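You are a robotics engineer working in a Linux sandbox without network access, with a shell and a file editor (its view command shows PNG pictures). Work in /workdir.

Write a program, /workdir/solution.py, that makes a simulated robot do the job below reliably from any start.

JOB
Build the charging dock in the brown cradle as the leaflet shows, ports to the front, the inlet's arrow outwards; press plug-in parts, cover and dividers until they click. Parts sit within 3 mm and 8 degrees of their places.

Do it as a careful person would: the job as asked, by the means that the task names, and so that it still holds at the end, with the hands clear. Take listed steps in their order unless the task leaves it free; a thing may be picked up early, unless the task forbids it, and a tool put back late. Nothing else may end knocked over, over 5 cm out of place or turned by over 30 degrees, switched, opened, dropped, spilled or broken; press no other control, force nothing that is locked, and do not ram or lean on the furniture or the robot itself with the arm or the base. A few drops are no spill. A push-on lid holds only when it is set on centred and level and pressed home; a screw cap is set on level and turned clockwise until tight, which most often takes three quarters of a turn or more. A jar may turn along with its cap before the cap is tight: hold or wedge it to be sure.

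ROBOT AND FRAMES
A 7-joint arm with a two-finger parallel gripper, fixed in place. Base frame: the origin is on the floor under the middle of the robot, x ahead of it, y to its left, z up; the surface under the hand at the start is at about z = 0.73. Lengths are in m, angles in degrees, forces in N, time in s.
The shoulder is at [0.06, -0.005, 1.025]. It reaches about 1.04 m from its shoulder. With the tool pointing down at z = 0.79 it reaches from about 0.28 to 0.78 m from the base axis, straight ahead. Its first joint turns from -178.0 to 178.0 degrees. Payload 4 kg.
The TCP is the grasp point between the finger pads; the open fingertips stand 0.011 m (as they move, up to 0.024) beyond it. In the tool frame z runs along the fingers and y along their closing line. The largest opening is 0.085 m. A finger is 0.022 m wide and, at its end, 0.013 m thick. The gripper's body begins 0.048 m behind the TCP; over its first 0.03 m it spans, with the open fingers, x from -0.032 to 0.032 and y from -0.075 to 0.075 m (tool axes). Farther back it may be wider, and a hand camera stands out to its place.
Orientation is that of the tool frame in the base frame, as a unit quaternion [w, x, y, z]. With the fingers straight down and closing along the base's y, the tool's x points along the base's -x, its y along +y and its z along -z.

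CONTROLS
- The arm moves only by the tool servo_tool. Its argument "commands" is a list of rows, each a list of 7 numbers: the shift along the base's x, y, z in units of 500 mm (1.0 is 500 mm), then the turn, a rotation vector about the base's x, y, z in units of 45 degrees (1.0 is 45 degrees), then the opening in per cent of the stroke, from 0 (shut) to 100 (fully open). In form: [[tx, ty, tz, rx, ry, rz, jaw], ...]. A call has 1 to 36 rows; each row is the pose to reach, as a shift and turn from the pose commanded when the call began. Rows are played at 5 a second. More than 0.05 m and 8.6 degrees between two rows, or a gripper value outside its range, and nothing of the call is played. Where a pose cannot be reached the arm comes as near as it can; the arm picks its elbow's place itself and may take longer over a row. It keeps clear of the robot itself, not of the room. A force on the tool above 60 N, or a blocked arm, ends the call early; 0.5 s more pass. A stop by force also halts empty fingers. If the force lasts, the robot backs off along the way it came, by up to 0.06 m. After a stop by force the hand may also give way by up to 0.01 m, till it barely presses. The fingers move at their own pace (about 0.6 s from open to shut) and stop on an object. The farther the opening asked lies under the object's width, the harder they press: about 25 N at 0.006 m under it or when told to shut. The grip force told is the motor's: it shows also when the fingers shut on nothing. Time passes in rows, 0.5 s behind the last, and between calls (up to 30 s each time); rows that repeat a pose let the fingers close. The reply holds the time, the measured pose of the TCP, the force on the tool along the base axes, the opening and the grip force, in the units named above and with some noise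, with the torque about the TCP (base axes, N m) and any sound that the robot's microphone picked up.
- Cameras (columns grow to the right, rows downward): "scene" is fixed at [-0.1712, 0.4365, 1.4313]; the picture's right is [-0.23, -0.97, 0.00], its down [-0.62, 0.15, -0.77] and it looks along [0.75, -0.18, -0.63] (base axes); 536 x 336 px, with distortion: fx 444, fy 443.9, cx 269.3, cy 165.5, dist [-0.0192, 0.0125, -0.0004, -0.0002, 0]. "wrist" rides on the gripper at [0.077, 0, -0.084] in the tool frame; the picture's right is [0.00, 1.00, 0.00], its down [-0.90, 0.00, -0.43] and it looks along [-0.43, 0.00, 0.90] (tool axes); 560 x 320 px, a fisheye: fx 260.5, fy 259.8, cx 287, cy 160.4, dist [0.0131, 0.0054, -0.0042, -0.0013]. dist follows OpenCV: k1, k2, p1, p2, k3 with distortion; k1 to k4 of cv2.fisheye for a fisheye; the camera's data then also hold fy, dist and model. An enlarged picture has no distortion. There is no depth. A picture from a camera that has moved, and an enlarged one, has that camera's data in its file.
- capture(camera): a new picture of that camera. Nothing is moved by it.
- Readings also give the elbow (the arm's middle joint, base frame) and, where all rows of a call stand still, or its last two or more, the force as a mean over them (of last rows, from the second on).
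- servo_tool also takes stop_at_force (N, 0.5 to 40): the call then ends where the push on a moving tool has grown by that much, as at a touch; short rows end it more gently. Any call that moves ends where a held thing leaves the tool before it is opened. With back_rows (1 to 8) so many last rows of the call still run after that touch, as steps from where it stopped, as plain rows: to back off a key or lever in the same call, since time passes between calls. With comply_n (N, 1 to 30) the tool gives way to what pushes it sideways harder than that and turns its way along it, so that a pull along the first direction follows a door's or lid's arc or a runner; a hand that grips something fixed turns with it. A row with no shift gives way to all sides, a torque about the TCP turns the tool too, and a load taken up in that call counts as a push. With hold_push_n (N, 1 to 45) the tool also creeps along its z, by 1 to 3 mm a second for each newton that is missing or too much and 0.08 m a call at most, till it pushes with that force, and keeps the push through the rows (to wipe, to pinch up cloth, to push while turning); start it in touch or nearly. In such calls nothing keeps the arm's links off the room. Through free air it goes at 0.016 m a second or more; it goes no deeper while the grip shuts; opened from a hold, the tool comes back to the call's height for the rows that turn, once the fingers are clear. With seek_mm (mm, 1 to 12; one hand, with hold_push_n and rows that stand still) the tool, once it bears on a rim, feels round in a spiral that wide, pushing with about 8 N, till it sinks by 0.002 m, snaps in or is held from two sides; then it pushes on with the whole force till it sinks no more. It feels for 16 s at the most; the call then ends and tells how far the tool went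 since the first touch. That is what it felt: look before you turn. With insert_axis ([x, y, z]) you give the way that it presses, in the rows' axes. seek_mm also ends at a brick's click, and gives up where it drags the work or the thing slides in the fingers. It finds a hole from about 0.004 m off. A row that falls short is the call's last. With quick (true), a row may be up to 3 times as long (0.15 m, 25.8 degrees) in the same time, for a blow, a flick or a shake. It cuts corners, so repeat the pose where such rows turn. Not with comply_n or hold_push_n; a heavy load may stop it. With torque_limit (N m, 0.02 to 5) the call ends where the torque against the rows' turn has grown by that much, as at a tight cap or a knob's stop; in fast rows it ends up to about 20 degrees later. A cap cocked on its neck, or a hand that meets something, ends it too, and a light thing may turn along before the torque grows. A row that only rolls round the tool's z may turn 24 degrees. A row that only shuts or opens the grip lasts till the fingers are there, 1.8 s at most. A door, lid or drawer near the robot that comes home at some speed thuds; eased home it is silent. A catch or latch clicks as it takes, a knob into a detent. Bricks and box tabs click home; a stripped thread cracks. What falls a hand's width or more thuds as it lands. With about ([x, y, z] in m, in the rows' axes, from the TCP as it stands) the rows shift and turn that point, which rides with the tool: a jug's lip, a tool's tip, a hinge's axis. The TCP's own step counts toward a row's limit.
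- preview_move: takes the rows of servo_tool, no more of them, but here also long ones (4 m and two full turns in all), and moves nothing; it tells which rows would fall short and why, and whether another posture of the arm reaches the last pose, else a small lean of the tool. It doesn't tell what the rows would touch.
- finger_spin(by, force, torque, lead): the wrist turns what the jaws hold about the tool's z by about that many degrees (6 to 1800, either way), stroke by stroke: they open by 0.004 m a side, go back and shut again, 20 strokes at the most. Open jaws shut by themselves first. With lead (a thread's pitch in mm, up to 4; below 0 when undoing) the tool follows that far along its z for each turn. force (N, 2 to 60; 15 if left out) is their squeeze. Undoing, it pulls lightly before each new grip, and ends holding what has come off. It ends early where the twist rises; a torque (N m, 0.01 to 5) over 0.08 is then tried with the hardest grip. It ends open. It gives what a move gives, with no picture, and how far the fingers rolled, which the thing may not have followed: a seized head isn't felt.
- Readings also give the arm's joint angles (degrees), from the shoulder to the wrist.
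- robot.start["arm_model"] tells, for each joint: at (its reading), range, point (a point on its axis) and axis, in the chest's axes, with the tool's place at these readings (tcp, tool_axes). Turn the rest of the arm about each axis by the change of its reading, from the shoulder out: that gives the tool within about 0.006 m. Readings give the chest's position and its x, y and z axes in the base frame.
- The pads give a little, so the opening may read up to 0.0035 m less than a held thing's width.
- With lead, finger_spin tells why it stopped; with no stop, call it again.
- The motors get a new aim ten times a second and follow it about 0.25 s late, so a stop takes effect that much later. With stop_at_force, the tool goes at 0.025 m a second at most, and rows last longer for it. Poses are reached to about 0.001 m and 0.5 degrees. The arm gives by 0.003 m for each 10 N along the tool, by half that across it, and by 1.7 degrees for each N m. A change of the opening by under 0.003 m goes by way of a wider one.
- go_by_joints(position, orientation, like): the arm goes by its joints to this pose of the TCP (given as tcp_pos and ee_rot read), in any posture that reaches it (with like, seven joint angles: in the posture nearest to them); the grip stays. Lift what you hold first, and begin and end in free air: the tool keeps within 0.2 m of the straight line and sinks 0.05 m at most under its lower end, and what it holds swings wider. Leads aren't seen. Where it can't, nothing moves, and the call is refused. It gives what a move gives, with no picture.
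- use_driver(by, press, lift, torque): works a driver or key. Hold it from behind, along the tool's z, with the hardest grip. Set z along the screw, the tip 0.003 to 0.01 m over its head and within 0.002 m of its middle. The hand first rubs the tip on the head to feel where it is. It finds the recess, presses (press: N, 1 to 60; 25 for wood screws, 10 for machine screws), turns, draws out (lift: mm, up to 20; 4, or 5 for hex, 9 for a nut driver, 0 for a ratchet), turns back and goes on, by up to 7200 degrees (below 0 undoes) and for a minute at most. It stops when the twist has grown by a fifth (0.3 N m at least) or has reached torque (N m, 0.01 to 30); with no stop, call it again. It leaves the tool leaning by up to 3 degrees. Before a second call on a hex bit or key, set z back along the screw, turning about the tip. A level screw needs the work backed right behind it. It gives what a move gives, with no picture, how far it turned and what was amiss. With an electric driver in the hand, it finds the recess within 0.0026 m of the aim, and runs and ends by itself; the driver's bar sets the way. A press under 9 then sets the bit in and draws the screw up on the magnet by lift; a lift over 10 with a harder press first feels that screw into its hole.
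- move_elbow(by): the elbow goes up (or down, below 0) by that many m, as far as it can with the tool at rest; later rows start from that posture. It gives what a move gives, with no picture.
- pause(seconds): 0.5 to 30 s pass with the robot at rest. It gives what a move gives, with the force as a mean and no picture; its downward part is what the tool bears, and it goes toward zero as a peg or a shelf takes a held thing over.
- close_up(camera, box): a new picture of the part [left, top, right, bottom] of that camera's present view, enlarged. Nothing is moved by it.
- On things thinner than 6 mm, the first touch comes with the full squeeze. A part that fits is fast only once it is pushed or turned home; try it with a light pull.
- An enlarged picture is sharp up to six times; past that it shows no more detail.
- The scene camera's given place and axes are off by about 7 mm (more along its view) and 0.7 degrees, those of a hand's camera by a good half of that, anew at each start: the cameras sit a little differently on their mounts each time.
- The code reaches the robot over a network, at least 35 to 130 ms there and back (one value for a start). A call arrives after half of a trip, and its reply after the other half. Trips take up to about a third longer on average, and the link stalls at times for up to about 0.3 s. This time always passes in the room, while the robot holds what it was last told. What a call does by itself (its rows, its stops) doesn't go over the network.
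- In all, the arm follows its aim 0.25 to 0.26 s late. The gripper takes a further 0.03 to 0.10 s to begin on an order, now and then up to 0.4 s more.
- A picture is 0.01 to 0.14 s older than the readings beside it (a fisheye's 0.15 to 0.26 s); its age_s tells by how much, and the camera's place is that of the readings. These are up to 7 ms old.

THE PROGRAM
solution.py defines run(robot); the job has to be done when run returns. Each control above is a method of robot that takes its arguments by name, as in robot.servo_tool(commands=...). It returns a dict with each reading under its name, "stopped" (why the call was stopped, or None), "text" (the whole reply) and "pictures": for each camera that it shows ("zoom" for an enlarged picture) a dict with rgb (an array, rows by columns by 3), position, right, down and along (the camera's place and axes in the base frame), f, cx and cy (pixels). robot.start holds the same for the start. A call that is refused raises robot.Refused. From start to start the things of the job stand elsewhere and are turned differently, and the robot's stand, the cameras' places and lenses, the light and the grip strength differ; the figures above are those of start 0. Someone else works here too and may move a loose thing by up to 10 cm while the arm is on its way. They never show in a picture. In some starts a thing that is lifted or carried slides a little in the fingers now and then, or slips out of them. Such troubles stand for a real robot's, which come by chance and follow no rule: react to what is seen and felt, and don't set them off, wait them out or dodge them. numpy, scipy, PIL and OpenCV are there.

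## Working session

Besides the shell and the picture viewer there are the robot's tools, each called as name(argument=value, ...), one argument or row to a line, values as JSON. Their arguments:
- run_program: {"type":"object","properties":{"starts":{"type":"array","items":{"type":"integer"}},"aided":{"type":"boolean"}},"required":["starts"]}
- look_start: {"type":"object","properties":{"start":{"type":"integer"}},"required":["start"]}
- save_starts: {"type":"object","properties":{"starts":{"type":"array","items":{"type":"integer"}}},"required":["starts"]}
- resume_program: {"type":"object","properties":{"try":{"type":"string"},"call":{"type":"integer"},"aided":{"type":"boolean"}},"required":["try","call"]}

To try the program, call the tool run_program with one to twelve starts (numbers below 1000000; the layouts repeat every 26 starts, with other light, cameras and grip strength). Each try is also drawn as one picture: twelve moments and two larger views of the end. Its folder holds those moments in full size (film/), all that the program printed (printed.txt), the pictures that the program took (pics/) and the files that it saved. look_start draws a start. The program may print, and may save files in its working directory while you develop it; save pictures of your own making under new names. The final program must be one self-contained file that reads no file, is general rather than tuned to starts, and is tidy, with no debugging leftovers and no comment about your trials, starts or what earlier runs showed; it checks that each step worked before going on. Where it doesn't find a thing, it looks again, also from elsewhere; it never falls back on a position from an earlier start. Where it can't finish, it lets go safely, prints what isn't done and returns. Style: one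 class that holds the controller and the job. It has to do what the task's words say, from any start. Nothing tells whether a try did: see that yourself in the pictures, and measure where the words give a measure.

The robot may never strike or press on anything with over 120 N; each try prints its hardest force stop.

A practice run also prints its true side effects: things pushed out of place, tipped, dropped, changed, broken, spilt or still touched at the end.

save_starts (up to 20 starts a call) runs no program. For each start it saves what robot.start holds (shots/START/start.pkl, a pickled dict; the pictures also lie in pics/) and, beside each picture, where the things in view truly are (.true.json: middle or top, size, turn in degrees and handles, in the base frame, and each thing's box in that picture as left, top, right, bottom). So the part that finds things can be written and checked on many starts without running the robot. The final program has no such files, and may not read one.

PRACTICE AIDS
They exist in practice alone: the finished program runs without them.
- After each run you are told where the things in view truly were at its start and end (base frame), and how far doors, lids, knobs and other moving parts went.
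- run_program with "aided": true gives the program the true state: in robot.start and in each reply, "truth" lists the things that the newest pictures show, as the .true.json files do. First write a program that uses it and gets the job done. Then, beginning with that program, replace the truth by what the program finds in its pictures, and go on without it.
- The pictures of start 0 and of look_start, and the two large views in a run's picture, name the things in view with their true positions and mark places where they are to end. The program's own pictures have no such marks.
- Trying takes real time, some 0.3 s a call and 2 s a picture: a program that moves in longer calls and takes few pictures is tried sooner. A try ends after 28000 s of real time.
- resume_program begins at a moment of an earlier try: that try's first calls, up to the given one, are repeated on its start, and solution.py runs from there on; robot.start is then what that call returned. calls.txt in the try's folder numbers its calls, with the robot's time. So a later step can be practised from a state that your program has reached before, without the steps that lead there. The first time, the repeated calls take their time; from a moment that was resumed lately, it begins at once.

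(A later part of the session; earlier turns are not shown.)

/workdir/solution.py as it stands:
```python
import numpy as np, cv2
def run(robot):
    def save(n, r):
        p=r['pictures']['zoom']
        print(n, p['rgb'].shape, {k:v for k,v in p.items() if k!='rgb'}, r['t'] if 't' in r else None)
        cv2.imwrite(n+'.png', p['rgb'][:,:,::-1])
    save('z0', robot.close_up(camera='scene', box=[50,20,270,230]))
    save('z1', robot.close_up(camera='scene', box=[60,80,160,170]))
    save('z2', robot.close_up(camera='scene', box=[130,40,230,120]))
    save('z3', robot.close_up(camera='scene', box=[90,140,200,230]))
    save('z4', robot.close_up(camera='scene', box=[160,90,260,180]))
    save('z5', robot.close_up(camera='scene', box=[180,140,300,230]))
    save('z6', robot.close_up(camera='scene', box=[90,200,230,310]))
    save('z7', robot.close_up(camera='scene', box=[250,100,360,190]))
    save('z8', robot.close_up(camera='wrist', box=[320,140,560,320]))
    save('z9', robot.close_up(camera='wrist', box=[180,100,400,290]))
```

View /workdir/tmp/a.png

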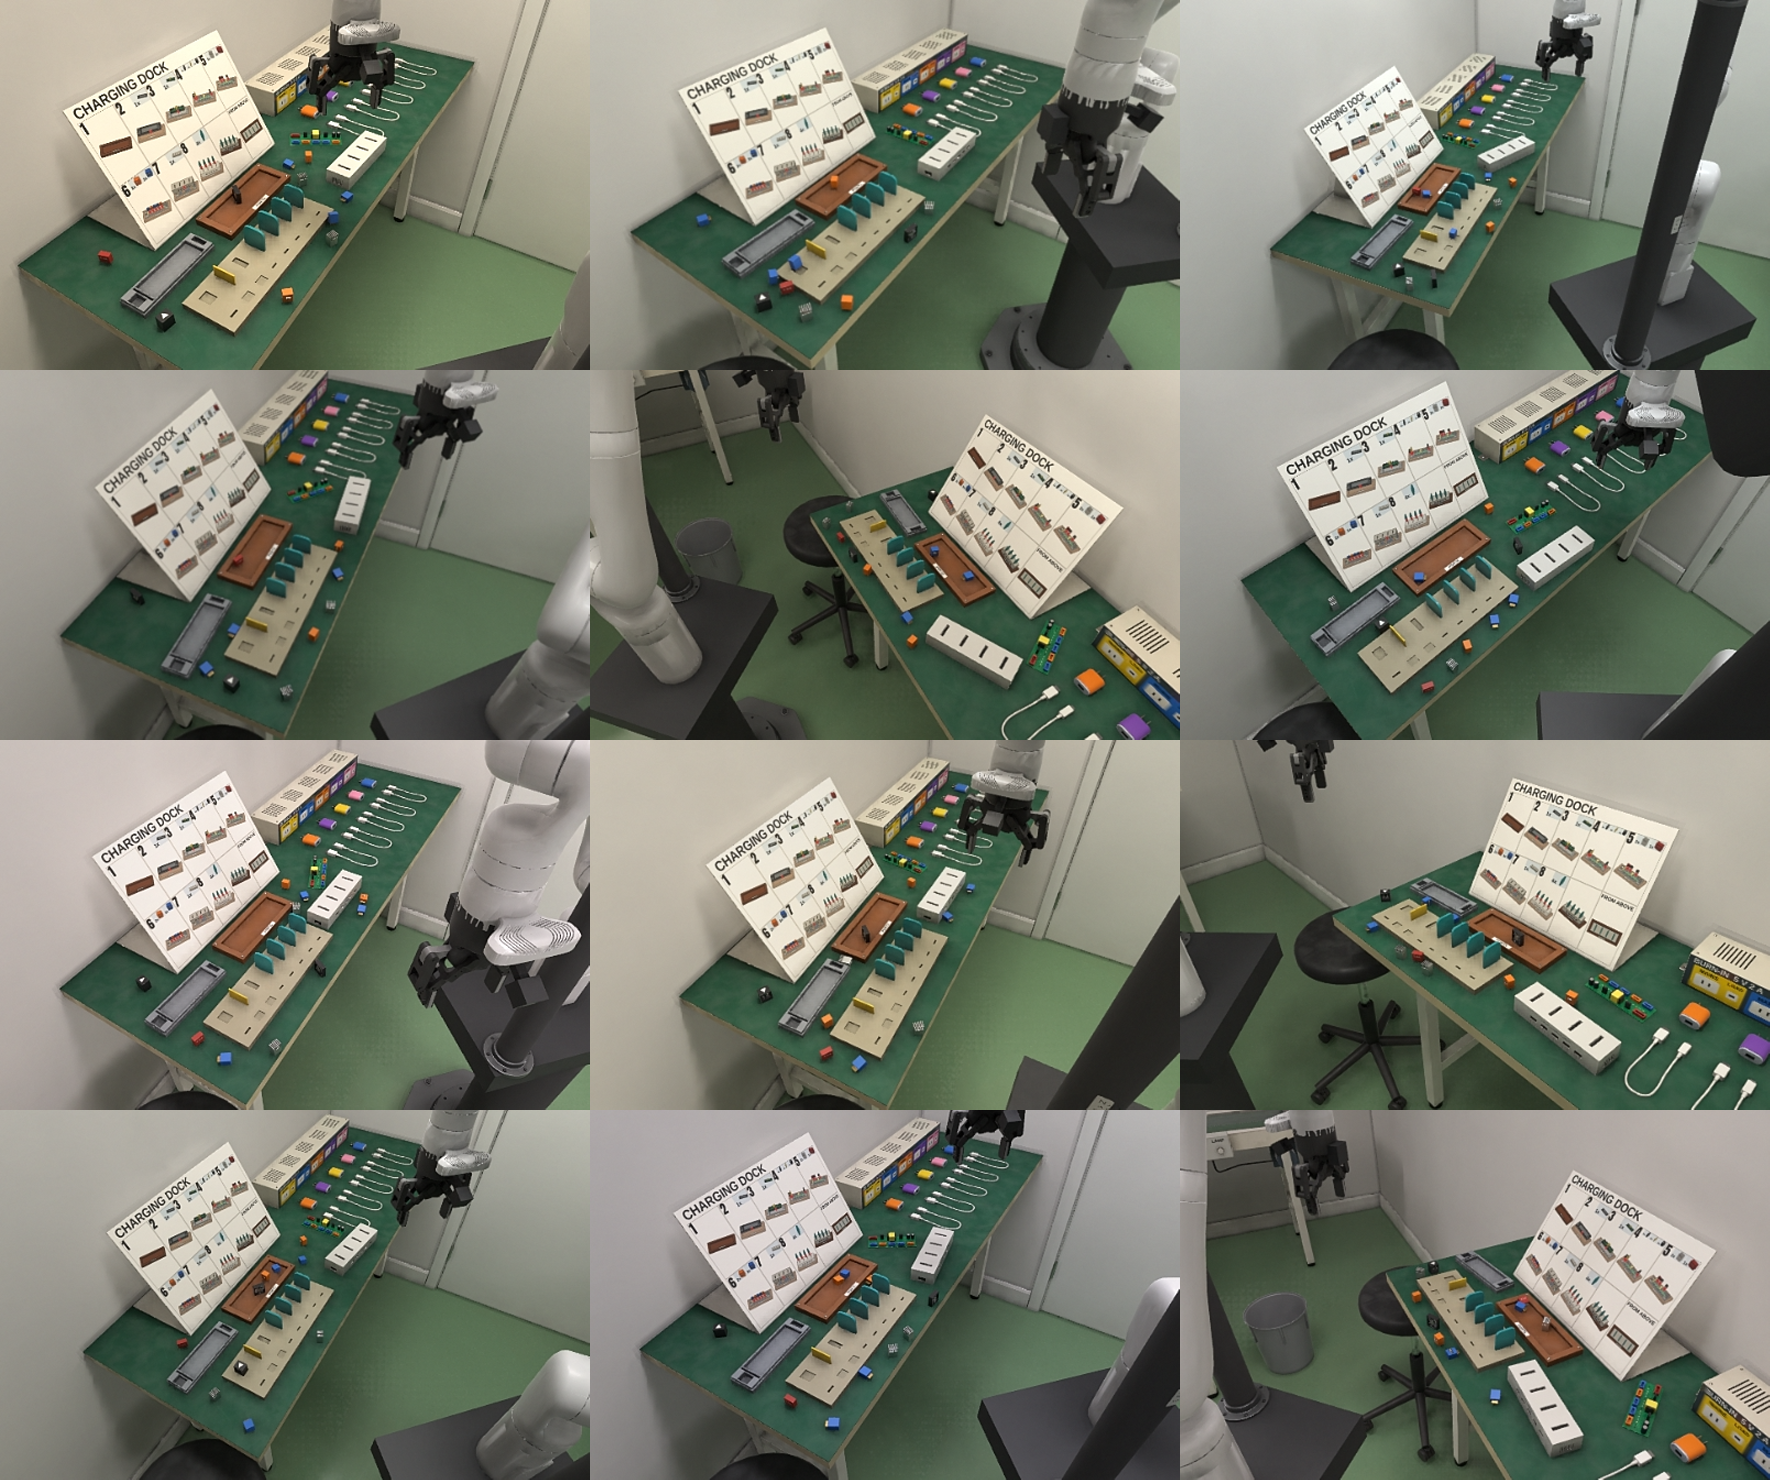

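View /workdir/tmp/b.png

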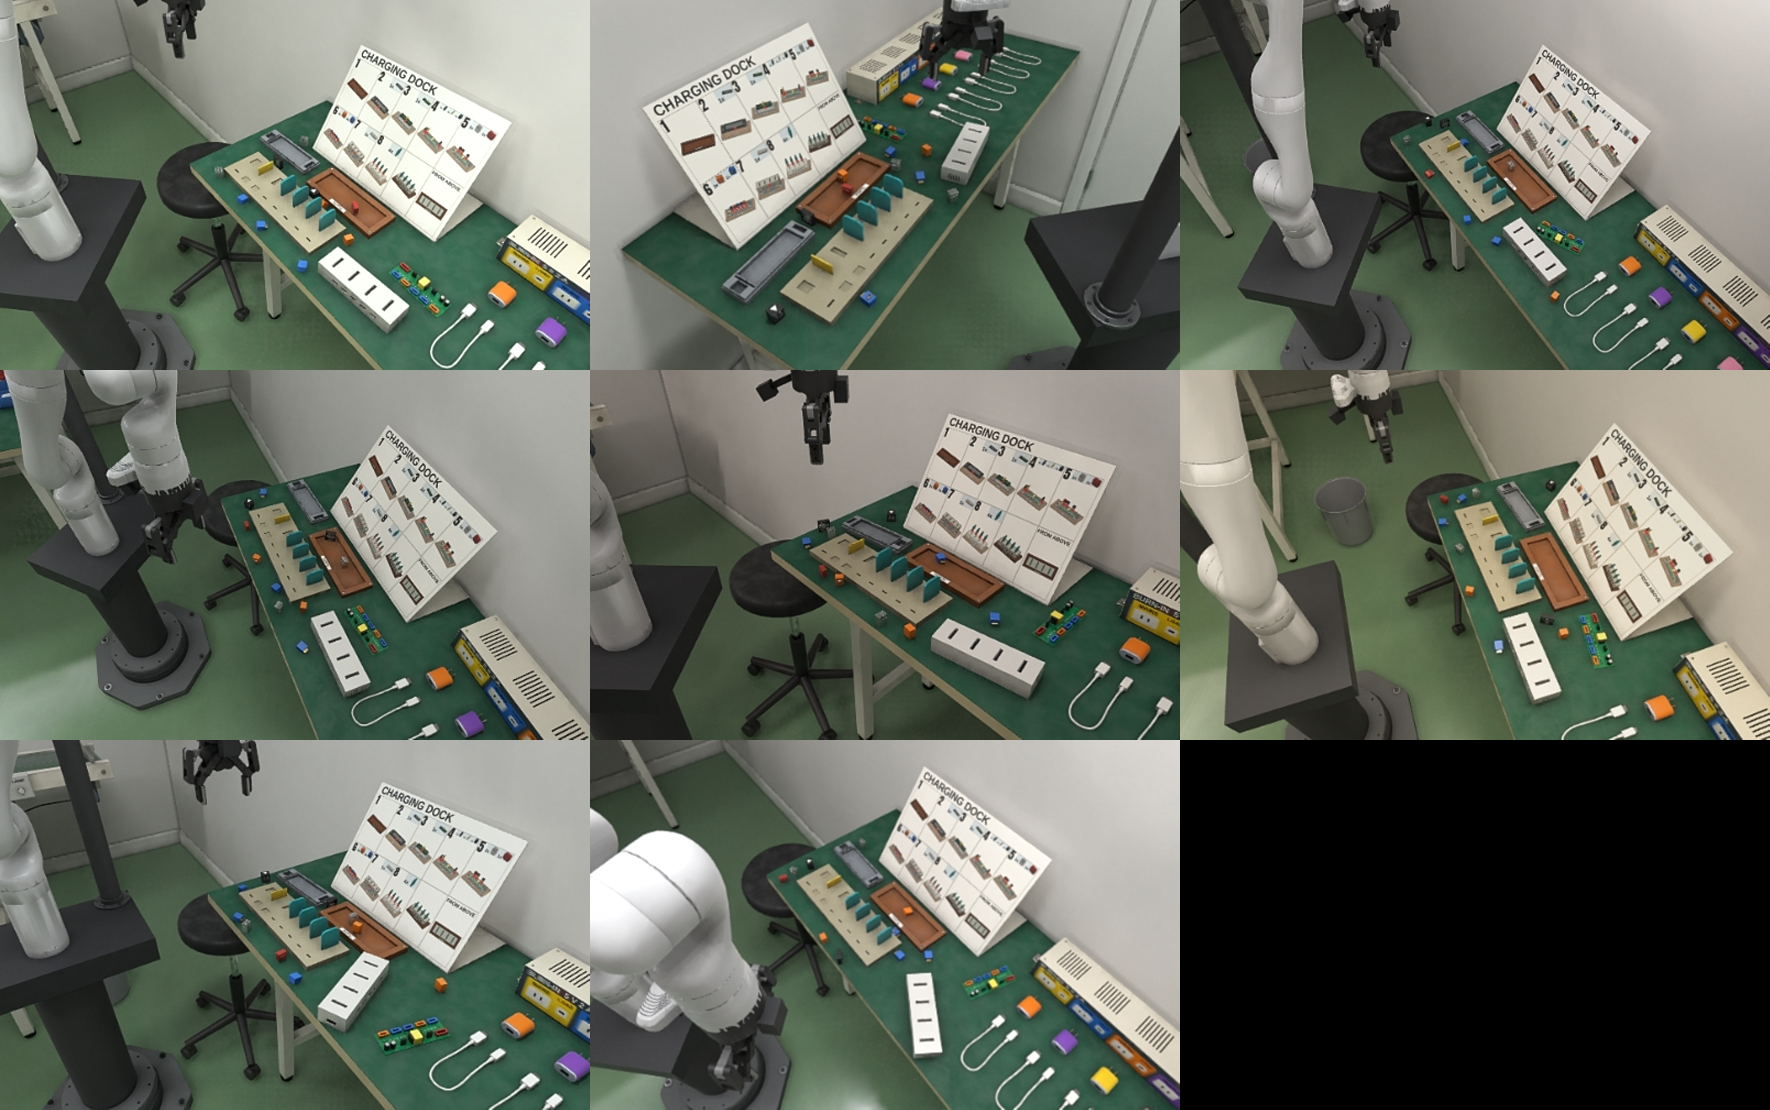

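```bash
cd /workdir; cat > lay.py <<'EOF'
import json,glob,numpy as np,pickle
for s in range(20):
    t=json.load(open(f'/workdir/shots/{s}/pics/000_scene.true.json'))['things']
    w=json.load(open(f'/workdir/shots/{s}/pics/000_wrist.true.json'))['things']
    d={(x['name'],tuple(x['centre'])):x for x in t+w}
    wall=[x for x in d.values() if x['name']=='insulating wall'][0]
    a=np.radians(wall['yaw']); R=np.array([[np.cos(a),-np.sin(a)],[np.sin(a),np.cos(a)]]); o=np.array(wall['centre'][:2])
    st=pickle.load(open(f'shots/{s}/start.pkl','rb'))
    print('start',s,len(d),'wall',wall['centre'],wall['yaw'],'robot at',(R.T@(np.array([.06,0])-o)).round(3),'shoulder z',st['chest position'], 'tcp',st['tcp_pos'],st['ee_rot'])
    out=[]
    for x in d.values():
        p=R.T@(np.array(x['centre'][:2])-o)*1000
        r=np.hypot(x['centre'][0]-.06,x['centre'][1])
        if x['name']=='insulating wall': continue
        out.append('%s(%d,%d,%d y%d t%d r%.2f)'%(x['name'].replace(' port module','').replace('dock ','').replace('teal ','').replace('main ','').replace('mains ','').replace('small ','').replace(' carrier','').replace('heat ',''),p[0],p[1],round(x['centre'][2]*1000-730),(x['yaw']-wall['yaw']+180)%360-180,x['tilt'],r))
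    print('   ',' '.join(out))
EOF
python3 lay.py
```

```text
start 0 16 wall [0.403, 0.423, 0.751] -45.0 robot at [ 0.057 -0.542] shoulder z [0.0001, 0.0002, 1.0247] tcp [0.5153, 0.1726, 1.0015] [0.0, 0.0, 1.0, 0.0]
    case(-34,99,8 y0 t0 r0.65) board(485,86,9 y-59 t0 r0.76) inlet(-118,31,13 y-98 t0 r0.60) fan(191,113,23 y-35 t0 r0.67) fuse(-72,221,12 y-73 t0 r0.77) sink(316,26,13 y-37 t0 r0.63) sink(188,-115,13 y-21 t0 r0.45) blue(241,-89,12 y136 t23 r0.49) orange(26,-114,13 y-49 t1 r0.43) blue(318,-82,8 y79 t90 r0.53) blue(354,84,7 y-175 t78 r0.69) orange(397,56,13 y34 t1 r0.69) cover(445,-46,18 y178 t0 r0.63) divider(94,0,35 y0 t0 r0.54) divider(141,0,35 y0 t0 r0.55)
start 1 16 wall [0.706, 0.092, 0.751] -135.0 robot at [ 0.522 -0.392] shoulder z [0.0001, 0.0001, 1.0247] tcp [0.3617, 0.2853, 1.0112] [0.0, 0.0, 1.0, 0.0]
    case(-24,100,8 y-4 t0 r0.73) board(475,96,9 y91 t0 r0.49) inlet(-137,-1,13 y-120 t0 r0.77) fan(152,-115,15 y-95 t0 r0.46) fuse(-91,-13,12 y-32 t0 r0.72) sink(-110,-76,13 y148 t0 r0.71) sink(240,-104,13 y121 t0 r0.40) blue(-45,9,22 y177 t16 r0.70) orange(183,109,21 y-150 t1 r0.61) blue(-58,258,8 y-114 t90 r0.87) blue(-89,24,13 y56 t12 r0.74) orange(-55,-120,13 y120 t1 r0.64) cover(444,-35,18 y0 t0 r0.36) divider(94,0,35 y0 t0 r0.58) divider(141,0,35 y0 t0 r0.55)
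start 2 16 wall [0.403, 0.423, 0.751] -45.0 robot at [ 0.057 -0.542] shoulder z [0.0001, 0.0, 1.0248] tcp [0.5101, 0.0149, 1.0678] [0.001, 0.001, 1.0, 0.0]
    case(-41,107,8 y-4 t0 r0.66) board(485,135,9 y84 t0 r0.80) inlet(-116,19,13 y-134 t0 r0.59) fan(-111,-70,15 y-57 t0 r0.50) fuse(156,120,21 y90 t1 r0.67) sink(-147,-28,13 y-148 t0 r0.55) sink(197,-106,13 y-46 t0 r0.46) blue(33,-49,21 y-180 t4 r0.49) orange(101,-122,13 y155 t1 r0.42) blue(312,-32,8 y107 t90 r0.57) blue(162,90,15 y-148 t78 r0.64) orange(306,-109,13 y-120 t1 r0.50) cover(440,-43,18 y152 t0 r0.63) divider(94,0,35 y0 t0 r0.54) divider(141,0,35 y0 t0 r0.55)
start 3 16 wall [0.403, 0.352, 0.751] -45.0 robot at [ 0.006 -0.491] shoulder z [0.0003, -0.0001, 1.0248] tcp [0.4595, -0.0133, 1.0264] [0.0, 0.0, 1.0, 0.0]
    case(-54,103,8 y3 t0 r0.60) board(466,69,9 y-39 t0 r0.73) inlet(-125,-10,13 y169 t0 r0.50) fan(-29,268,15 y166 t0 r0.76) fuse(142,116,20 y-23 t0 r0.62) sink(108,-117,13 y108 t0 r0.39) sink(-102,-111,13 y137 t0 r0.40) blue(204,-102,7 y141 t78 r0.44) orange(30,-109,13 y170 t1 r0.38) blue(-117,45,8 y157 t90 r0.55) blue(-22,41,8 y88 t90 r0.53) orange(288,-74,9 y62 t90 r0.50) cover(444,-59,18 y-173 t0 r0.62) divider(94,0,35 y0 t0 r0.50) divider(141,0,35 y0 t0 r0.51)
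start 4 16 wall [0.332, 0.493, 0.751] -45.0 robot at [ 0.156 -0.541] shoulder z [0.0, -0.0001, 1.0249] tcp [0.1363, 0.4521, 1.0387] [0.0, 0.0, 1.0, 0.001]
    case(-37,96,8 y-4 t0 r0.67) board(482,150,9 y117 t0 r0.76) inlet(-55,210,13 y-84 t0 r0.78) fan(53,-98,15 y-91 t0 r0.45) fuse(-19,-101,12 y7 t0 r0.47) sink(-89,-111,13 y123 t0 r0.49) sink(-123,-26,13 y-52 t0 r0.59) blue(252,108,16 y172 t90 r0.66) orange(116,-91,13 y-58 t1 r0.45) blue(149,82,21 y71 t1 r0.62) blue(282,-76,9 y-76 t59 r0.48) orange(341,-99,13 y-70 t1 r0.48) cover(421,-2,18 y-154 t0 r0.60) divider(94,0,35 y0 t0 r0.55) divider(140,0,35 y0 t0 r0.54)
start 5 16 wall [0.262, 0.494, 0.751] -45.0 robot at [ 0.206 -0.492] shoulder z [-0.0, 0.0, 1.0249] tcp [0.5406, 0.055, 0.9757] [0.0, 0.0, 1.0, 0.0]
    case(-32,100,8 y2 t0 r0.64) board(446,43,9 y-9 t0 r0.59) inlet(-5,46,13 y-90 t0 r0.58) fan(347,-1,15 y156 t0 r0.51) fuse(-21,-118,12 y-24 t0 r0.44) sink(39,-117,13 y-86 t0 r0.41) sink(-50,157,13 y80 t0 r0.70) blue(125,82,16 y-132 t90 r0.58) orange(89,-107,13 y65 t1 r0.40) blue(169,-103,8 y143 t90 r0.39) blue(234,-94,8 y123 t90 r0.40) orange(380,128,13 y170 t1 r0.64) cover(383,-84,18 y175 t0 r0.44) divider(94,0,35 y0 t0 r0.50) divider(140,0,35 y0 t0 r0.50)
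start 6 16 wall [0.191, 0.635, 0.751] -45.0 robot at [ 0.356 -0.542] shoulder z [0.0003, 0.0, 1.0248] tcp [-0.0848, 0.3662, 1.0442] [0.0, 0.0, 1.0, 0.0]
    case(-43,102,8 y-2 t0 r0.76) board(466,70,9 y25 t0 r0.62) inlet(-67,202,13 y172 t0 r0.86) fan(159,-102,15 y153 t0 r0.48) fuse(-113,14,12 y-13 t0 r0.73) sink(-52,-123,13 y-15 t0 r0.59) sink(301,42,13 y118 t0 r0.59) blue(-118,-52,8 y34 t90 r0.68) orange(424,-86,8 y-75 t90 r0.46) blue(380,-100,7 y104 t78 r0.44) blue(354,48,8 y140 t90 r0.59) orange(367,114,13 y100 t1 r0.66) cover(379,-27,18 y0 t0 r0.51) divider(94,0,35 y0 t0 r0.60) divider(141,0,35 y0 t0 r0.58)
start 7 16 wall [0.114, 0.527, 0.751] 1.0 robot at [-0.063 -0.526] shoulder z [-0.0002, -0.0002, 1.0248] tcp [0.3446, 0.3744, 1.0257] [0.0, 0.0, 1.0, 0.0]
    case(-9,108,8 y1 t0 r0.64) board(507,142,9 y80 t0 r0.88) inlet(-57,202,13 y60 t0 r0.73) fan(181,93,23 y-42 t0 r0.67) fuse(-115,14,12 y145 t0 r0.54) sink(7,-115,13 y128 t0 r0.42) sink(98,101,7 y10 t90 r0.65) blue(-105,-47,7 y69 t78 r0.48) orange(-56,49,13 y150 t1 r0.58) blue(335,-54,8 y154 t90 r0.62) blue(467,-68,8 y94 t90 r0.70) orange(416,80,13 y77 t1 r0.77) cover(403,-12,18 y-2 t0 r0.69) divider(94,0,35 y0 t0 r0.55) divider(141,0,35 y0 t0 r0.56)
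start 8 16 wall [0.474, 0.281, 0.751] -45.0 robot at [-0.094 -0.491] shoulder z [-0.0001, 0.0001, 1.0248] tcp [0.2529, 0.384, 1.0081] [0.0, 0.0, 1.0, 0.0]
    case(-33,101,8 y2 t0 r0.60) board(462,113,9 y176 t0 r0.82) inlet(-132,0,13 y144 t0 r0.49) fan(220,94,23 y80 t0 r0.67) fuse(113,-92,12 y29 t0 r0.45) sink(77,-110,13 y17 t0 r0.42) sink(155,-103,13 y11 t0 r0.46) blue(57,52,8 y178 t90 r0.56) orange(408,33,13 y6 t0 r0.73) blue(-46,-100,8 y173 t90 r0.39) blue(-42,53,9 y129 t90 r0.55) orange(297,-17,13 y-18 t0 r0.61) cover(440,-31,18 y-4 t0 r0.70) divider(93,0,35 y0 t0 r0.53) divider(140,0,35 y0 t0 r0.55)
start 9 16 wall [0.416, 0.409, 0.751] -45.0 robot at [ 0.037 -0.541] shoulder z [-0.0001, 0.0, 1.0249] tcp [0.4586, 0.0298, 1.0261] [0.0, 0.0, 1.0, 0.0]
    case(-54,99,8 y-1 t0 r0.65) board(495,68,9 y-91 t0 r0.76) inlet(-46,0,23 y0 t0 r0.55) fan(168,91,23 y54 t0 r0.65) fuse(-56,161,12 y-42 t0 r0.71) sink(118,-111,13 y29 t0 r0.44) sink(-123,15,13 y-13 t0 r0.58) blue(331,54,7 y-42 t78 r0.66) orange(215,102,21 y-97 t1 r0.67) blue(260,98,15 y-32 t78 r0.68) blue(-140,-81,7 y-36 t78 r0.49) orange(395,85,13 y-122 t1 r0.72) cover(432,-53,18 y-8 t0 r0.63) divider(94,0,35 y0 t0 r0.54) divider(141,1,35 y0 t0 r0.55)
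start 10 16 wall [0.332, 0.493, 0.751] -45.0 robot at [ 0.156 -0.541] shoulder z [-0.0002, 0.0002, 1.0248] tcp [0.4836, 0.128, 1.0685] [0.001, 0.001, 1.0, 0.001]
    case(-34,102,8 y1 t0 r0.67) board(429,82,9 y-58 t0 r0.68) inlet(-46,239,13 y-142 t0 r0.81) fan(273,-118,15 y-96 t0 r0.44) fuse(-110,-8,12 y88 t0 r0.60) sink(149,-119,13 y-110 t0 r0.42) sink(91,-113,13 y-51 t0 r0.43) blue(243,106,15 y-87 t78 r0.65) orange(215,106,15 y-106 t80 r0.65) blue(-106,-99,8 y29 t90 r0.51) blue(18,-94,8 y174 t90 r0.47) orange(260,44,8 y-100 t90 r0.59) cover(417,-48,18 y9 t0 r0.56) divider(94,0,35 y0 t0 r0.55) divider(140,0,35 y0 t0 r0.54)
start 11 16 wall [0.191, 0.635, 0.751] -45.0 robot at [ 0.356 -0.542] shoulder z [-0.0001, 0.0, 1.025] tcp [-0.0286, 0.4856, 1.0099] [0.0, 0.0, 1.0, 0.0]
    case(-50,98,8 y9 t0 r0.76) board(480,161,9 y-57 t0 r0.71) inlet(-114,-18,13 y-177 t0 r0.70) fan(94,-104,15 y118 t0 r0.51) fuse(120,117,16 y-87 t63 r0.70) sink(219,113,21 y-43 t0 r0.67) sink(-102,-58,13 y-140 t0 r0.67) blue(198,-102,8 y179 t90 r0.47) orange(155,-115,13 y8 t1 r0.47) blue(137,100,15 y-56 t78 r0.68) blue(342,-81,7 y-123 t78 r0.46) orange(-9,-105,13 y-85 t1 r0.57) cover(403,-16,18 y-7 t0 r0.53) divider(94,0,35 y0 t0 r0.60) divider(141,0,35 y0 t0 r0.58)
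start 12 16 wall [0.474, 0.281, 0.751] -45.0 robot at [-0.094 -0.491] shoulder z [0.0, -0.0001, 1.0248] tcp [0.2924, 0.3551, 1.05] [0.0, 0.0, 1.0, 0.0]
    case(-33,101,8 y2 t0 r0.60) board(469,45,9 y-1 t0 r0.78) inlet(137,44,13 y-89 t0 r0.58) fan(-9,48,15 y86 t0 r0.55) fuse(239,84,20 y-29 t0 r0.67) sink(-72,-95,13 y55 t0 r0.40) sink(-35,156,13 y24 t0 r0.65) blue(137,-111,7 y-30 t78 r0.44) orange(173,43,9 y0 t43 r0.60) blue(279,-108,7 y40 t78 r0.54) blue(39,-97,7 y9 t78 r0.42) orange(293,10,13 y-109 t1 r0.63) cover(399,-55,18 y3 t0 r0.66) divider(93,0,35 y0 t0 r0.53) divider(140,0,35 y0 t0 r0.55)
start 13 16 wall [0.12, 0.635, 0.751] -45.0 robot at [ 0.407 -0.491] shoulder z [0.0, -0.0001, 1.0246] tcp [0.302, 0.3465, 1.0074] [0.0, 0.0, 1.0, 0.0]
    case(-31,96,8 y1 t0 r0.73) board(432,161,9 y90 t0 r0.65) inlet(-113,7,13 y82 t0 r0.72) fan(84,106,15 y176 t0 r0.68) fuse(188,83,20 y96 t0 r0.62) sink(299,-106,13 y-32 t0 r0.40) sink(320,47,13 y106 t0 r0.55) blue(-3,-99,8 y171 t90 r0.57) orange(217,118,21 y-102 t1 r0.64) blue(318,-18,7 y129 t78 r0.48) blue(358,86,7 y77 t78 r0.58) orange(405,15,13 y75 t1 r0.51) cover(446,-66,18 y-171 t0 r0.43) divider(94,0,35 y0 t0 r0.58) divider(141,0,35 y0 t0 r0.56)
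start 14 16 wall [0.332, 0.423, 0.751] -45.0 robot at [ 0.107 -0.491] shoulder z [0.0001, -0.0, 1.0249] tcp [0.1465, 0.4359, 1.0598] [0.0, 0.0, 1.0, 0.0]
    case(-22,110,8 y1 t0 r0.62) board(417,70,9 y-157 t0 r0.64) inlet(-149,-4,13 y78 t0 r0.55) fan(-110,35,15 y171 t0 r0.57) fuse(37,-106,5 y2 t90 r0.39) sink(-108,-101,13 y93 t0 r0.45) sink(158,98,21 y171 t0 r0.59) blue(335,-80,7 y113 t78 r0.47) blue(234,-105,7 y64 t78 r0.41) blue(-7,45,9 y-3 t52 r0.55) orange(545,-56,13 y-74 t1 r0.62) cover(418,-22,18 y0 t0 r0.56) divider(94,0,35 y0 t0 r0.49) divider(141,0,35 y0 t0 r0.49) divider(188,0,35 y0 t0 r0.50)
start 15 16 wall [0.491, 0.275, 0.751] -45.0 robot at [-0.11  -0.499] shoulder z [0.0001, 0.0001, 1.0247] tcp [0.4768, -0.1029, 1.0457] [0.0, 0.0, 1.0, 0.0]
    case(-62,105,8 y2 t0 r0.61) board(398,62,9 y-176 t0 r0.76) inlet(-111,-67,13 y131 t0 r0.43) fan(108,103,23 y-38 t0 r0.64) fuse(-22,-101,12 y175 t0 r0.41) sink(271,-113,13 y129 t0 r0.54) sink(209,97,21 y-11 t0 r0.68) blue(390,-97,7 y-62 t78 r0.64) orange(106,-115,13 y41 t1 r0.44) blue(209,-97,7 y109 t78 r0.51) blue(-146,-10,7 y-116 t78 r0.49) orange(294,-55,13 y148 t1 r0.60) cover(434,-28,18 y-1 t0 r0.72) divider(93,0,35 y0 t0 r0.54) divider(140,0,35 y0 t0 r0.56)
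start 16 16 wall [0.474, 0.281, 0.751] -45.0 robot at [-0.094 -0.491] shoulder z [0.0002, 0.0001, 1.0247] tcp [0.4319, 0.158, 1.0495] [0.0, 0.0, 1.0, 0.0]
    case(-28,87,8 y-174 t0 r0.58) board(452,135,9 y89 t0 r0.83) inlet(-60,170,13 y137 t0 r0.66) fan(-142,12,15 y-24 t0 r0.51) fuse(10,-106,12 y165 t0 r0.40) sink(-103,5,13 y-118 t0 r0.50) sink(210,-117,13 y85 t0 r0.48) blue(161,114,16 y-118 t90 r0.66) orange(60,-99,13 y50 t1 r0.42) blue(361,44,8 y-142 t90 r0.70) blue(-113,-61,7 y-117 t78 r0.43) orange(272,-101,13 y170 t1 r0.54) cover(410,-53,18 y-169 t0 r0.67) divider(93,0,35 y0 t0 r0.53) divider(140,0,35 y0 t0 r0.55)
start 17 16 wall [0.588, 0.204, 0.751] -89.0 robot at [ 0.195 -0.531] shoulder z [0.0002, -0.0, 1.0247] tcp [0.3574, 0.2876, 0.999] [0.0, 0.0, 1.0, 0.0]
    case(-39,104,8 y5 t0 r0.68) board(400,103,9 y-13 t0 r0.67) inlet(-81,223,13 y112 t0 r0.80) fan(323,18,15 y-33 t0 r0.56) fuse(-129,-93,12 y42 t0 r0.54) sink(59,-107,13 y-160 t0 r0.45) sink(-123,1,13 y-166 t0 r0.62) blue(-50,-120,8 y-14 t90 r0.48) orange(190,-124,13 y-123 t1 r0.41) blue(347,-110,7 y-104 t78 r0.45) blue(-120,-43,7 y-168 t78 r0.58) orange(367,36,13 y-98 t1 r0.59) cover(393,-56,18 y-2 t0 r0.51) divider(94,0,35 y0 t0 r0.54) divider(141,0,35 y0 t0 r0.53)
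start 18 16 wall [0.171, 0.541, 0.751] -1.0 robot at [-0.102 -0.543] shoulder z [-0.0001, -0.0, 1.0248] tcp [0.2259, 0.3974, 1.0637] [0.0, 0.0, 1.0, 0.0]
    case(-21,89,8 y5 t0 r0.64) board(511,-11,9 y-103 t0 r0.81) inlet(-120,20,13 y164 t0 r0.56) fan(96,97,15 y-169 t0 r0.67) fuse(206,-109,12 y-82 t0 r0.53) sink(183,100,21 y96 t0 r0.70) sink(69,-126,13 y122 t0 r0.45) blue(278,-114,7 y10 t78 r0.57) orange(453,116,13 y168 t1 r0.86) blue(-104,-57,7 y99 t78 r0.49) blue(19,-124,7 y-54 t78 r0.44) orange(217,86,21 y-160 t1 r0.71) cover(375,-37,18 y116 t0 r0.70) divider(94,-1,35 y0 t0 r0.58) divider(141,-1,35 y0 t0 r0.59)
start 19 16 wall [0.403, 0.423, 0.751] -45.0 robot at [ 0.057 -0.542] shoulder z [0.0001, 0.0002, 1.0248] tcp [0.4424, -0.1251, 1.0722] [0.0, 0.0, 1.0, 0.0]
    case(-28,103,8 y-2 t0 r0.65) board(481,136,9 y-105 t0 r0.80) inlet(-112,-13,13 y-109 t0 r0.55) fan(204,-119,15 y56 t0 r0.45) fuse(-106,-105,12 y-108 t0 r0.47) sink(-113,-65,13 y27 t0 r0.51) sink(-85,160,13 y10 t0 r0.72) blue(337,60,8 y-126 t90 r0.66) orange(134,-123,13 y-10 t1 r0.43) blue(231,40,8 y90 t90 r0.61) blue(289,4,8 y91 t90 r0.59) orange(202,107,15 y-14 t79 r0.67) cover(447,-53,18 y146 t0 r0.63) divider(94,0,35 y0 t0 r0.54) divider(141,0,35 y0 t0 r0.55)
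```

```bash
cd /workdir; cat > explib.py <<'EOF'
import numpy as np, cv2, pickle, time
from scipy.spatial.transform import Rotation as Rot
CAM_P=np.array([0.077,0,-0.084])
CAM_R=np.array([[0,1,0],[-0.9019,0,-0.4319],[-0.4319,0,0.9019]]).T
def q2R(q): return Rot.from_quat([q[1],q[2],q[3],q[0]]).as_matrix()
def R2q(R):
    q=Rot.from_matrix(R).as_quat(); return [q[3],q[0],q[1],q[2]]
def rz(a): return Rot.from_euler('z',a,degrees=True).as_matrix()
def ry(a): return Rot.from_euler('y',a,degrees=True).as_matrix()
def rx(a): return Rot.from_euler('x',a,degrees=True).as_matrix()
def down(psi,pitch=0):
    # pitch>0: fingers point forward (away from the camera side)
    return rz(psi)@ry(-pitch)@np.diag([-1.,1,-1])
class X:
    def __init__(s,robot):
        s.r=robot; s.last=robot.start; s.p=np.array(robot.start['tcp_pos']); s.R=q2R(robot.start['ee_rot']); s.jaw=100; s.log=[]
        s.w=robot.start['pictures'].get('wrist') if 'pictures' in robot.start else None
    def took(s,r):
        s.last=r
        if r.get('stopped'):
            print('STOP',r['stopped']); s.p=np.array(r['tcp_pos']); s.R=q2R(r['ee_rot'])
        return r
    def move(s,p=None,R=None,jaw=None,step=0.04,hold=1,long=False,**kw):
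        p=s.p if p is None else np.array(p,float); R=s.R if R is None else R
        if jaw is not None: s.jaw=jaw
        d=p-s.p; rv=Rot.from_matrix(R@s.R.T).as_rotvec()
        if long: rv=rv-rv/np.linalg.norm(rv)*2*np.pi
        n=max(1,int(np.ceil(max(np.linalg.norm(d)/step,np.degrees(np.linalg.norm(rv))/8))))
        k=int(np.ceil(n/30)); m=int(np.ceil(n/k))
        for j in range(k):
            rows=[list(d/k*(i+1)/m/0.5)+list(np.degrees(rv)/k*(i+1)/m/45)+[s.jaw] for i in range(m)]
            if j==k-1: rows+=[rows[-1]]*hold
            r=s.r.servo_tool(commands=[[float(v) for v in x] for x in rows],**kw)
            s.p=s.p+d/k; s.R=Rot.from_rotvec(rv/k).as_matrix()@s.R
            s.took(r)
            if r.get('stopped'): break
        e=np.array(r['tcp_pos'])-p; a=np.degrees(Rot.from_matrix(q2R(r['ee_rot'])@R.T).as_rotvec())
        print('move',p.round(4),'err',(e*1000).round(1),a.round(2),'j',r['joint angles'],'F',r['ft_force'],'w',r['width'],r['gripper_force'],'t',r['t'])
        return r
    def go(s,p,R):
        r=s.r.go_by_joints(position=[float(v) for v in p],orientation=[float(v) for v in R2q(R)])
        s.p=np.array(p,float); s.R=R; s.took(r)
        e=np.array(r['tcp_pos'])-p; a=np.degrees(Rot.from_matrix(q2R(r['ee_rot'])@R.T).as_rotvec())
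        print('go',np.round(p,4),'err',(e*1000).round(1),a.round(2),'j',r['joint angles'],'t',r['t'])
    def zoom(s,name,pt,size):
        w=s.w; Rt=q2R(s.last['ee_rot']); c=np.array(s.last['tcp_pos'])+Rt@CAM_P; Rc=Rt@CAM_R
        v=Rc.T@(np.array(pt)-c); dist=np.linalg.norm(v); th=np.arctan2(np.hypot(v[0],v[1]),v[2]); rr=max(np.hypot(v[0],v[1]),1e-9)
        u=w['cx']+w['f']*th*v[0]/rr; vv=w['cy']+w['fy']*th*v[1]/rr; h=w['f']*size/2/dist
        box=[max(0,u-h),max(0,vv-h),min(560,u+h),min(320,vv+h)]
        r=s.r.close_up(camera='wrist',box=[float(b) for b in box]); p=r['pictures']['zoom']
        cv2.imwrite(name+'.png',p['rgb'][:,:,::-1])
        s.log.append(dict(name=name,pic=p,tcp=s.last['tcp_pos'],q=s.last['ee_rot'],box=box,truth=r.get('truth')))
        return p
    def szoom(s,name,pt,size):
        w=s.r.start['pictures']['scene']; Rc=np.array([w['right'],w['down'],w['along']]).T
        v=Rc.T@(np.array(pt)-w['position']); u=w['cx']+w['f']*v[0]/v[2]; vv=w['cy']+w['f']*v[1]/v[2]; h=w['f']*size/2/v[2]
        box=[max(0,u-h*1.6),max(0,vv-h),min(536,u+h*1.6),min(336,vv+h)]
        r=s.r.close_up(camera='scene',box=[float(b) for b in box]); p=r['pictures']['zoom']
        cv2.imwrite(name+'.png',p['rgb'][:,:,::-1])
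        s.log.append(dict(name=name,pic=p,tcp=s.last['tcp_pos'],q=s.last['ee_rot'],box=box,scene=True))
    def view(s,pt,psi,el,dist,off=0):
        # camera looks at pt with heading psi, el degrees from vertical; pt lies off degrees above the picture's middle
        R=down(psi,el-25.59+off)
        d=rz(psi)@np.array([np.sin(np.radians(el)),0,-np.cos(np.radians(el))])
        return np.array(pt)-d*dist-R@CAM_P,R
    def save(s): pickle.dump(s.log,open('log.pkl','wb'))
EOF
cat > e1.py <<'EOF'
def run(robot):
    x=X(robot); t0=time.time()
    o=np.array([0.403,0.423,0.73]); B=rz(-45)
    P=lambda a,b,c=0: o+B@np.array([a,b,c])/1000
    x.szoom('g0',x.p+[0,0,0.08],0.25)
    print(x.move(x.p+[0,0,0.01])['text'])
    print(list(x.last.keys()), list(x.last.get('pictures',{})))
    print(time.time()-t0)
    x.move(*x.view(P(185,100),45,0,0.28))
    x.zoom('cradle',P(185,100),0.26)
    x.szoom('g1',x.p+[0,0,0.08],0.25)
    x.zoom('tray1',P(150,-30),0.2)
    x.move(*x.view(P(-34,99),45,0,0.24))
    x.zoom('case',P(-34,99),0.21)
    x.zoom('case_l',P(-104,99),0.08)
    x.zoom('case_r',P(36,99),0.08)
    x.move(*x.view(P(0,-30),45,0,0.25))
    x.zoom('tray0',P(0,-30),0.22)
    x.move(*x.view(P(150,-30),45,0,0.25))
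    x.zoom('tray2',P(150,-30),0.22)
    x.move(*x.view(P(485,86),45,0,0.22))
    x.zoom('board',P(485,86),0.15)
    x.move(*x.view(P(445,-46,36),45,0,0.22))
    x.zoom('cover',P(445,-46,36),0.21)
    x.move(*x.view(P(445,-46,36),45,50,0.22))
    x.zoom('cover1',P(445,-46,26),0.21)
    x.move(*x.view(P(318,-82,8),45,20,0.16))
    x.zoom('blue0',P(318,-82,8),0.05)
    x.move(*x.view(P(318,-82,8),90,55,0.16))
    x.zoom('blue1',P(318,-82,8),0.05)
    x.move(*x.view(P(26,-114,13),45,55,0.17))
    x.zoom('or0',P(26,-114,13),0.05)
    x.szoom('g2',x.p+[0,0,0.08],0.25)
    x.save(); print(time.time()-t0)
EOF
cat explib.py e1.py > solution.py
```

```text
(no output)
```

run_program(
  starts=[0],
  aided=true,
)

```text
start 0: the program ran to its end; ended at 24 s after 27 calls; force stops 0; side effects: none; picture: runs/004_start0/film.png
truly, at the start (base frame, m): dock case middle [0.449, 0.518, 0.738], turned -45.0 degrees; main board middle [0.808, 0.141, 0.739], turned -104.0 degrees; mains inlet middle [0.342, 0.529, 0.743], turned -143.0 degrees; insulating wall middle [0.403, 0.423, 0.751], turned -45.0 degrees; small fan middle [0.619, 0.368, 0.753], turned -80.0 degrees; fuse carrier middle [0.508, 0.631, 0.742], turned -118.0 degrees; heat sink middle [0.646, 0.218, 0.743], turned -82.0 degrees; heat sink middle [0.455, 0.208, 0.743], turned -66.0 degrees; blue port module middle [0.51, 0.189, 0.742], turned 91.0 degrees; orange port module middle [0.341, 0.323, 0.743], turned -94.0 degrees; blue port module middle [0.57, 0.14, 0.738], turned 34.0 degrees; blue port module middle [0.714, 0.232, 0.737], turned 140.0 degrees; orange port module middle [0.724, 0.182, 0.743], turned -11.0 degrees; dock cover middle [0.685, 0.075, 0.748], turned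 133.0 degrees; teal divider middle [0.47, 0.356, 0.765], turned -45.0 degrees; teal divider middle [0.503, 0.323, 0.765], turned -45.0 degrees
truly, at the end (base frame, m): dock case middle [0.449, 0.518, 0.738], turned -45.0 degrees; main board middle [0.808, 0.141, 0.739], turned -104.0 degrees; mains inlet middle [0.342, 0.529, 0.743], turned -143.0 degrees; insulating wall middle [0.403, 0.423, 0.751], turned -45.0 degrees; small fan middle [0.619, 0.368, 0.753], turned -80.0 degrees; fuse carrier middle [0.508, 0.631, 0.742], turned -118.0 degrees; heat sink middle [0.646, 0.218, 0.743], turned -82.0 degrees; heat sink middle [0.455, 0.208, 0.743], turned -66.0 degrees; blue port module middle [0.51, 0.189, 0.742], turned 91.0 degrees; orange port module middle [0.341, 0.323, 0.743], turned -94.0 degrees; blue port module middle [0.57, 0.14, 0.738], turned 34.0 degrees; blue port module middle [0.714, 0.232, 0.737], turned 140.0 degrees; orange port module middle [0.724, 0.182, 0.743], turned -11.0 degrees; dock cover middle [0.685, 0.075, 0.748], turned 133.0 degrees; teal divider middle [0.47, 0.356, 0.765], turned -45.0 degrees; teal divider middle [0.503, 0.323, 0.765], turned -45.0 degrees
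move [0.5153 0.1726 1.0115] err [ 0.  -0.1  0. ] [0. 0. 0.] j [-2.4, 30.9, -38.7, 78.4, 19.2, 77.3, 143.4] F [0.3, 0.2, 0.6] w 0.0855 0.2 t 1.1
t: 1.1
tcp_pos: [0.5153, 0.1725, 1.0115]
ee_rot: [0.0, 0.0, 1.0, 0.0]
ft_force: [0.3, 0.2, 0.6]
moment: [-0.03, -0.05, 0.0]
width: 0.0855
gripper_force: 0.2
joint angles: [-2.4, 30.9, -38.7, 78.4, 19.2, 77.3, 143.4]
elbow: [0.2717, -0.0174, 1.3875]
joints allow a turn about the tool's z of: [360.0, -70.0]
chest position: [0.0001, 0.0002, 1.0247]
chest axes: [[1.0, 0.0, 0.0], [0.0, 1.0, 0.0], [0.0, 0.0, 1.0]]
['stopped', 'text', 't', 'tcp_pos', 'ee_rot', 'ft_force', 'moment', 'width', 'gripper_force', 'joint angles', 'elbow', "joints allow a turn about the tool's z of", 'chest position', 'chest axes', 'truth', 'pictures'] []
1.9384496212005615
move [0.628  0.3863 0.901 ] err [-40.  -75.   36.2] [  3.83  -8.69 -15.67] j [28.6, 70.0, -33.7, 11.1, 32.5, 117.3, 174.2] F [-0.3, 0.4, -1.1] w 0.0855 0.0 t 3.3
move [0.4724 0.5405 0.861 ] err [-40.7 -75.   37.3] [  3.54  -8.81 -15.49] j [42.3, 64.0, -30.0, 33.5, 20.8, 101.9, 150.1] F [0.3, 0.9, 0.1] w 0.0855 0.0 t 5.6
move [0.4052 0.4252 0.871 ] err [-38.5 -74.9  36.1] [  3.49  -8.7  -15.5 ] j [29.0, 45.1, -34.2, 75.7, 17.8, 81.7, 145.7] F [-0.4, -0.5, -0.3] w 0.0855 0.0 t 7.6
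move [0.5113 0.3192 0.871 ] err [-39.7 -76.   36.5] [  3.68  -8.63 -15.65] j [14.9, 46.5, -33.1, 72.2, 21.8, 84.8, 160.8] F [-0.2, 0.3, -0.5] w 0.0855 0.1 t 9.3
move [0.8302 0.1643 0.841 ] err [-178.1   -8.9   51.2] [  3.8   -9.07 -15.38] j [6.3, 76.9, -87.2, 27.5, 82.5, 116.6, 175.1] F [0.8, 1.5, -0.1] w 0.0855 0.1 t 13.1
move [0.7086 0.0993 0.877 ] err [-176.3   -8.5   51.5] [  3.84  -9.17 -15.38] j [-15.8, 64.6, -82.7, 71.5, 58.9, 107.1, 153.9] F [0.5, -0.2, 0.0] w 0.0855 0.0 t 14.8
move [0.6401 0.0308 0.8627] err [-175.4   -9.    52.5] [ 12.96   0.39 -12.88] j [-67.8, 75.4, -107.7, 125.2, 75.4, 62.6, 147.6] F [-0.1, -0.1, 0.2] w 0.0855 0.1 t 17.2
move [0.5796 0.1499 0.7972] err [-173.6   -8.4   51.9] [  7.4   -5.17 -16.  ] j [-28.4, 62.6, -88.9, 117.5, 66.8, 72.9, 122.8] F [-0.4, -0.2, -0.2] w 0.0855 0.0 t 18.9
move [0.5699 0.1174 0.7944] err [-175.8   -9.8   51.5] [  9.11  10.41 -11.81] j [-34.6, 121.6, -146.2, 122.6, 79.2, 114.6, 175.4] F [-0.7, 0.2, -0.4] w 0.0855 0.0 t 22.1
move [0.3189 0.3021 0.8051] err [   0.6 -138.9   42.8] [12.99  5.03 19.29] j [-44.9, 101.3, -118.9, 145.0, 85.5, 79.2, 141.9] F [0.1, 0.4, 0.4] w 0.0855 0.1 t 24.2
41.455374240875244
```

```bash
cd /workdir; cat runs/004*/printed.txt; ls runs/004* runs/004*/pics | tr '\n' ' '
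```

```text
move [0.5153 0.1726 1.0115] err [ 0.  -0.1  0. ] [0. 0. 0.] j [-2.4, 30.9, -38.7, 78.4, 19.2, 77.3, 143.4] F [0.3, 0.2, 0.6] w 0.0855 0.2 t 1.1
t: 1.1
tcp_pos: [0.5153, 0.1725, 1.0115]
ee_rot: [0.0, 0.0, 1.0, 0.0]
ft_force: [0.3, 0.2, 0.6]
moment: [-0.03, -0.05, 0.0]
width: 0.0855
gripper_force: 0.2
joint angles: [-2.4, 30.9, -38.7, 78.4, 19.2, 77.3, 143.4]
elbow: [0.2717, -0.0174, 1.3875]
joints allow a turn about the tool's z of: [360.0, -70.0]
chest position: [0.0001, 0.0002, 1.0247]
chest axes: [[1.0, 0.0, 0.0], [0.0, 1.0, 0.0], [0.0, 0.0, 1.0]]
['stopped', 'text', 't', 'tcp_pos', 'ee_rot', 'ft_force', 'moment', 'width', 'gripper_force', 'joint angles', 'elbow', "joints allow a turn about the tool's z of", 'chest position', 'chest axes', 'truth', 'pictures'] []
1.9384496212005615
move [0.628  0.3863 0.901 ] err [-40.  -75.   36.2] [  3.83  -8.69 -15.67] j [28.6, 70.0, -33.7, 11.1, 32.5, 117.3, 174.2] F [-0.3, 0.4, -1.1] w 0.0855 0.0 t 3.3
move [0.4724 0.5405 0.861 ] err [-40.7 -75.   37.3] [  3.54  -8.81 -15.49] j [42.3, 64.0, -30.0, 33.5, 20.8, 101.9, 150.1] F [0.3, 0.9, 0.1] w 0.0855 0.0 t 5.6
move [0.4052 0.4252 0.871 ] err [-38.5 -74.9  36.1] [  3.49  -8.7  -15.5 ] j [29.0, 45.1, -34.2, 75.7, 17.8, 81.7, 145.7] F [-0.4, -0.5, -0.3] w 0.0855 0.0 t 7.6
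move [0.5113 0.3192 0.871 ] err [-39.7 -76.   36.5] [  3.68  -8.63 -15.65] j [14.9, 46.5, -33.1, 72.2, 21.8, 84.8, 160.8] F [-0.2, 0.3, -0.5] w 0.0855 0.1 t 9.3
move [0.8302 0.1643 0.841 ] err [-178.1   -8.9   51.2] [  3.8   -9.07 -15.38] j [6.3, 76.9, -87.2, 27.5, 82.5, 116.6, 175.1] F [0.8, 1.5, -0.1] w 0.0855 0.1 t 13.1
move [0.7086 0.0993 0.877 ] err [-176.3   -8.5   51.5] [  3.84  -9.17 -15.38] j [-15.8, 64.6, -82.7, 71.5, 58.9, 107.1, 153.9] F [0.5, -0.2, 0.0] w 0.0855 0.0 t 14.8
move [0.6401 0.0308 0.8627] err [-175.4   -9.    52.5] [ 12.96   0.39 -12.88] j [-67.8, 75.4, -107.7, 125.2, 75.4, 62.6, 147.6] F [-0.1, -0.1, 0.2] w 0.0855 0.1 t 17.2
move [0.5796 0.1499 0.7972] err [-173.6   -8.4   51.9] [  7.4   -5.17 -16.  ] j [-28.4, 62.6, -88.9, 117.5, 66.8, 72.9, 122.8] F [-0.4, -0.2, -0.2] w 0.0855 0.0 t 18.9
move [0.5699 0.1174 0.7944] err [-175.8   -9.8   51.5] [  9.11  10.41 -11.81] j [-34.6, 121.6, -146.2, 122.6, 79.2, 114.6, 175.4] F [-0.7, 0.2, -0.4] w 0.0855 0.0 t 22.1
move [0.3189 0.3021 0.8051] err [   0.6 -138.9   42.8] [12.99  5.03 19.29] j [-44.9, 101.3, -118.9, 145.0, 85.5, 79.2, 141.9] F [0.1, 0.4, 0.4] w 0.0855 0.1 t 24.2
41.455374240875244
runs/004_start0: blue0.png blue1.png board.png calls.txt case.png case_l.png case_r.png cover.png cover1.png cradle.png film film.png g0.png g1.png g2.png log.pkl or0.png pics printed.txt solution.py tray0.png tray1.png tray2.png  runs/004_start0/pics: 000_scene.json 000_scene.png 000_wrist.json 000_wrist.png 001_zoom.json 001_zoom.png 004_zoom.json 004_zoom.png 005_zoom.json 005_zoom.png 006_zoom.json 006_zoom.png 009_zoom.json 009_zoom.png 010_zoom.json 010_zoom.png 011_zoom.json 011_zoom.png 013_zoom.json 013_zoom.png 015_zoom.json 015_zoom.png 018_zoom.json 018_zoom.png 020_zoom.json 020_zoom.png 022_zoom.json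 022_zoom.png 025_zoom.json 025_zoom.png 027_zoom.json 027_zoom.png 030_zoom.json 030_zoom.png 031_zoom.json 031_zoom.png 
```

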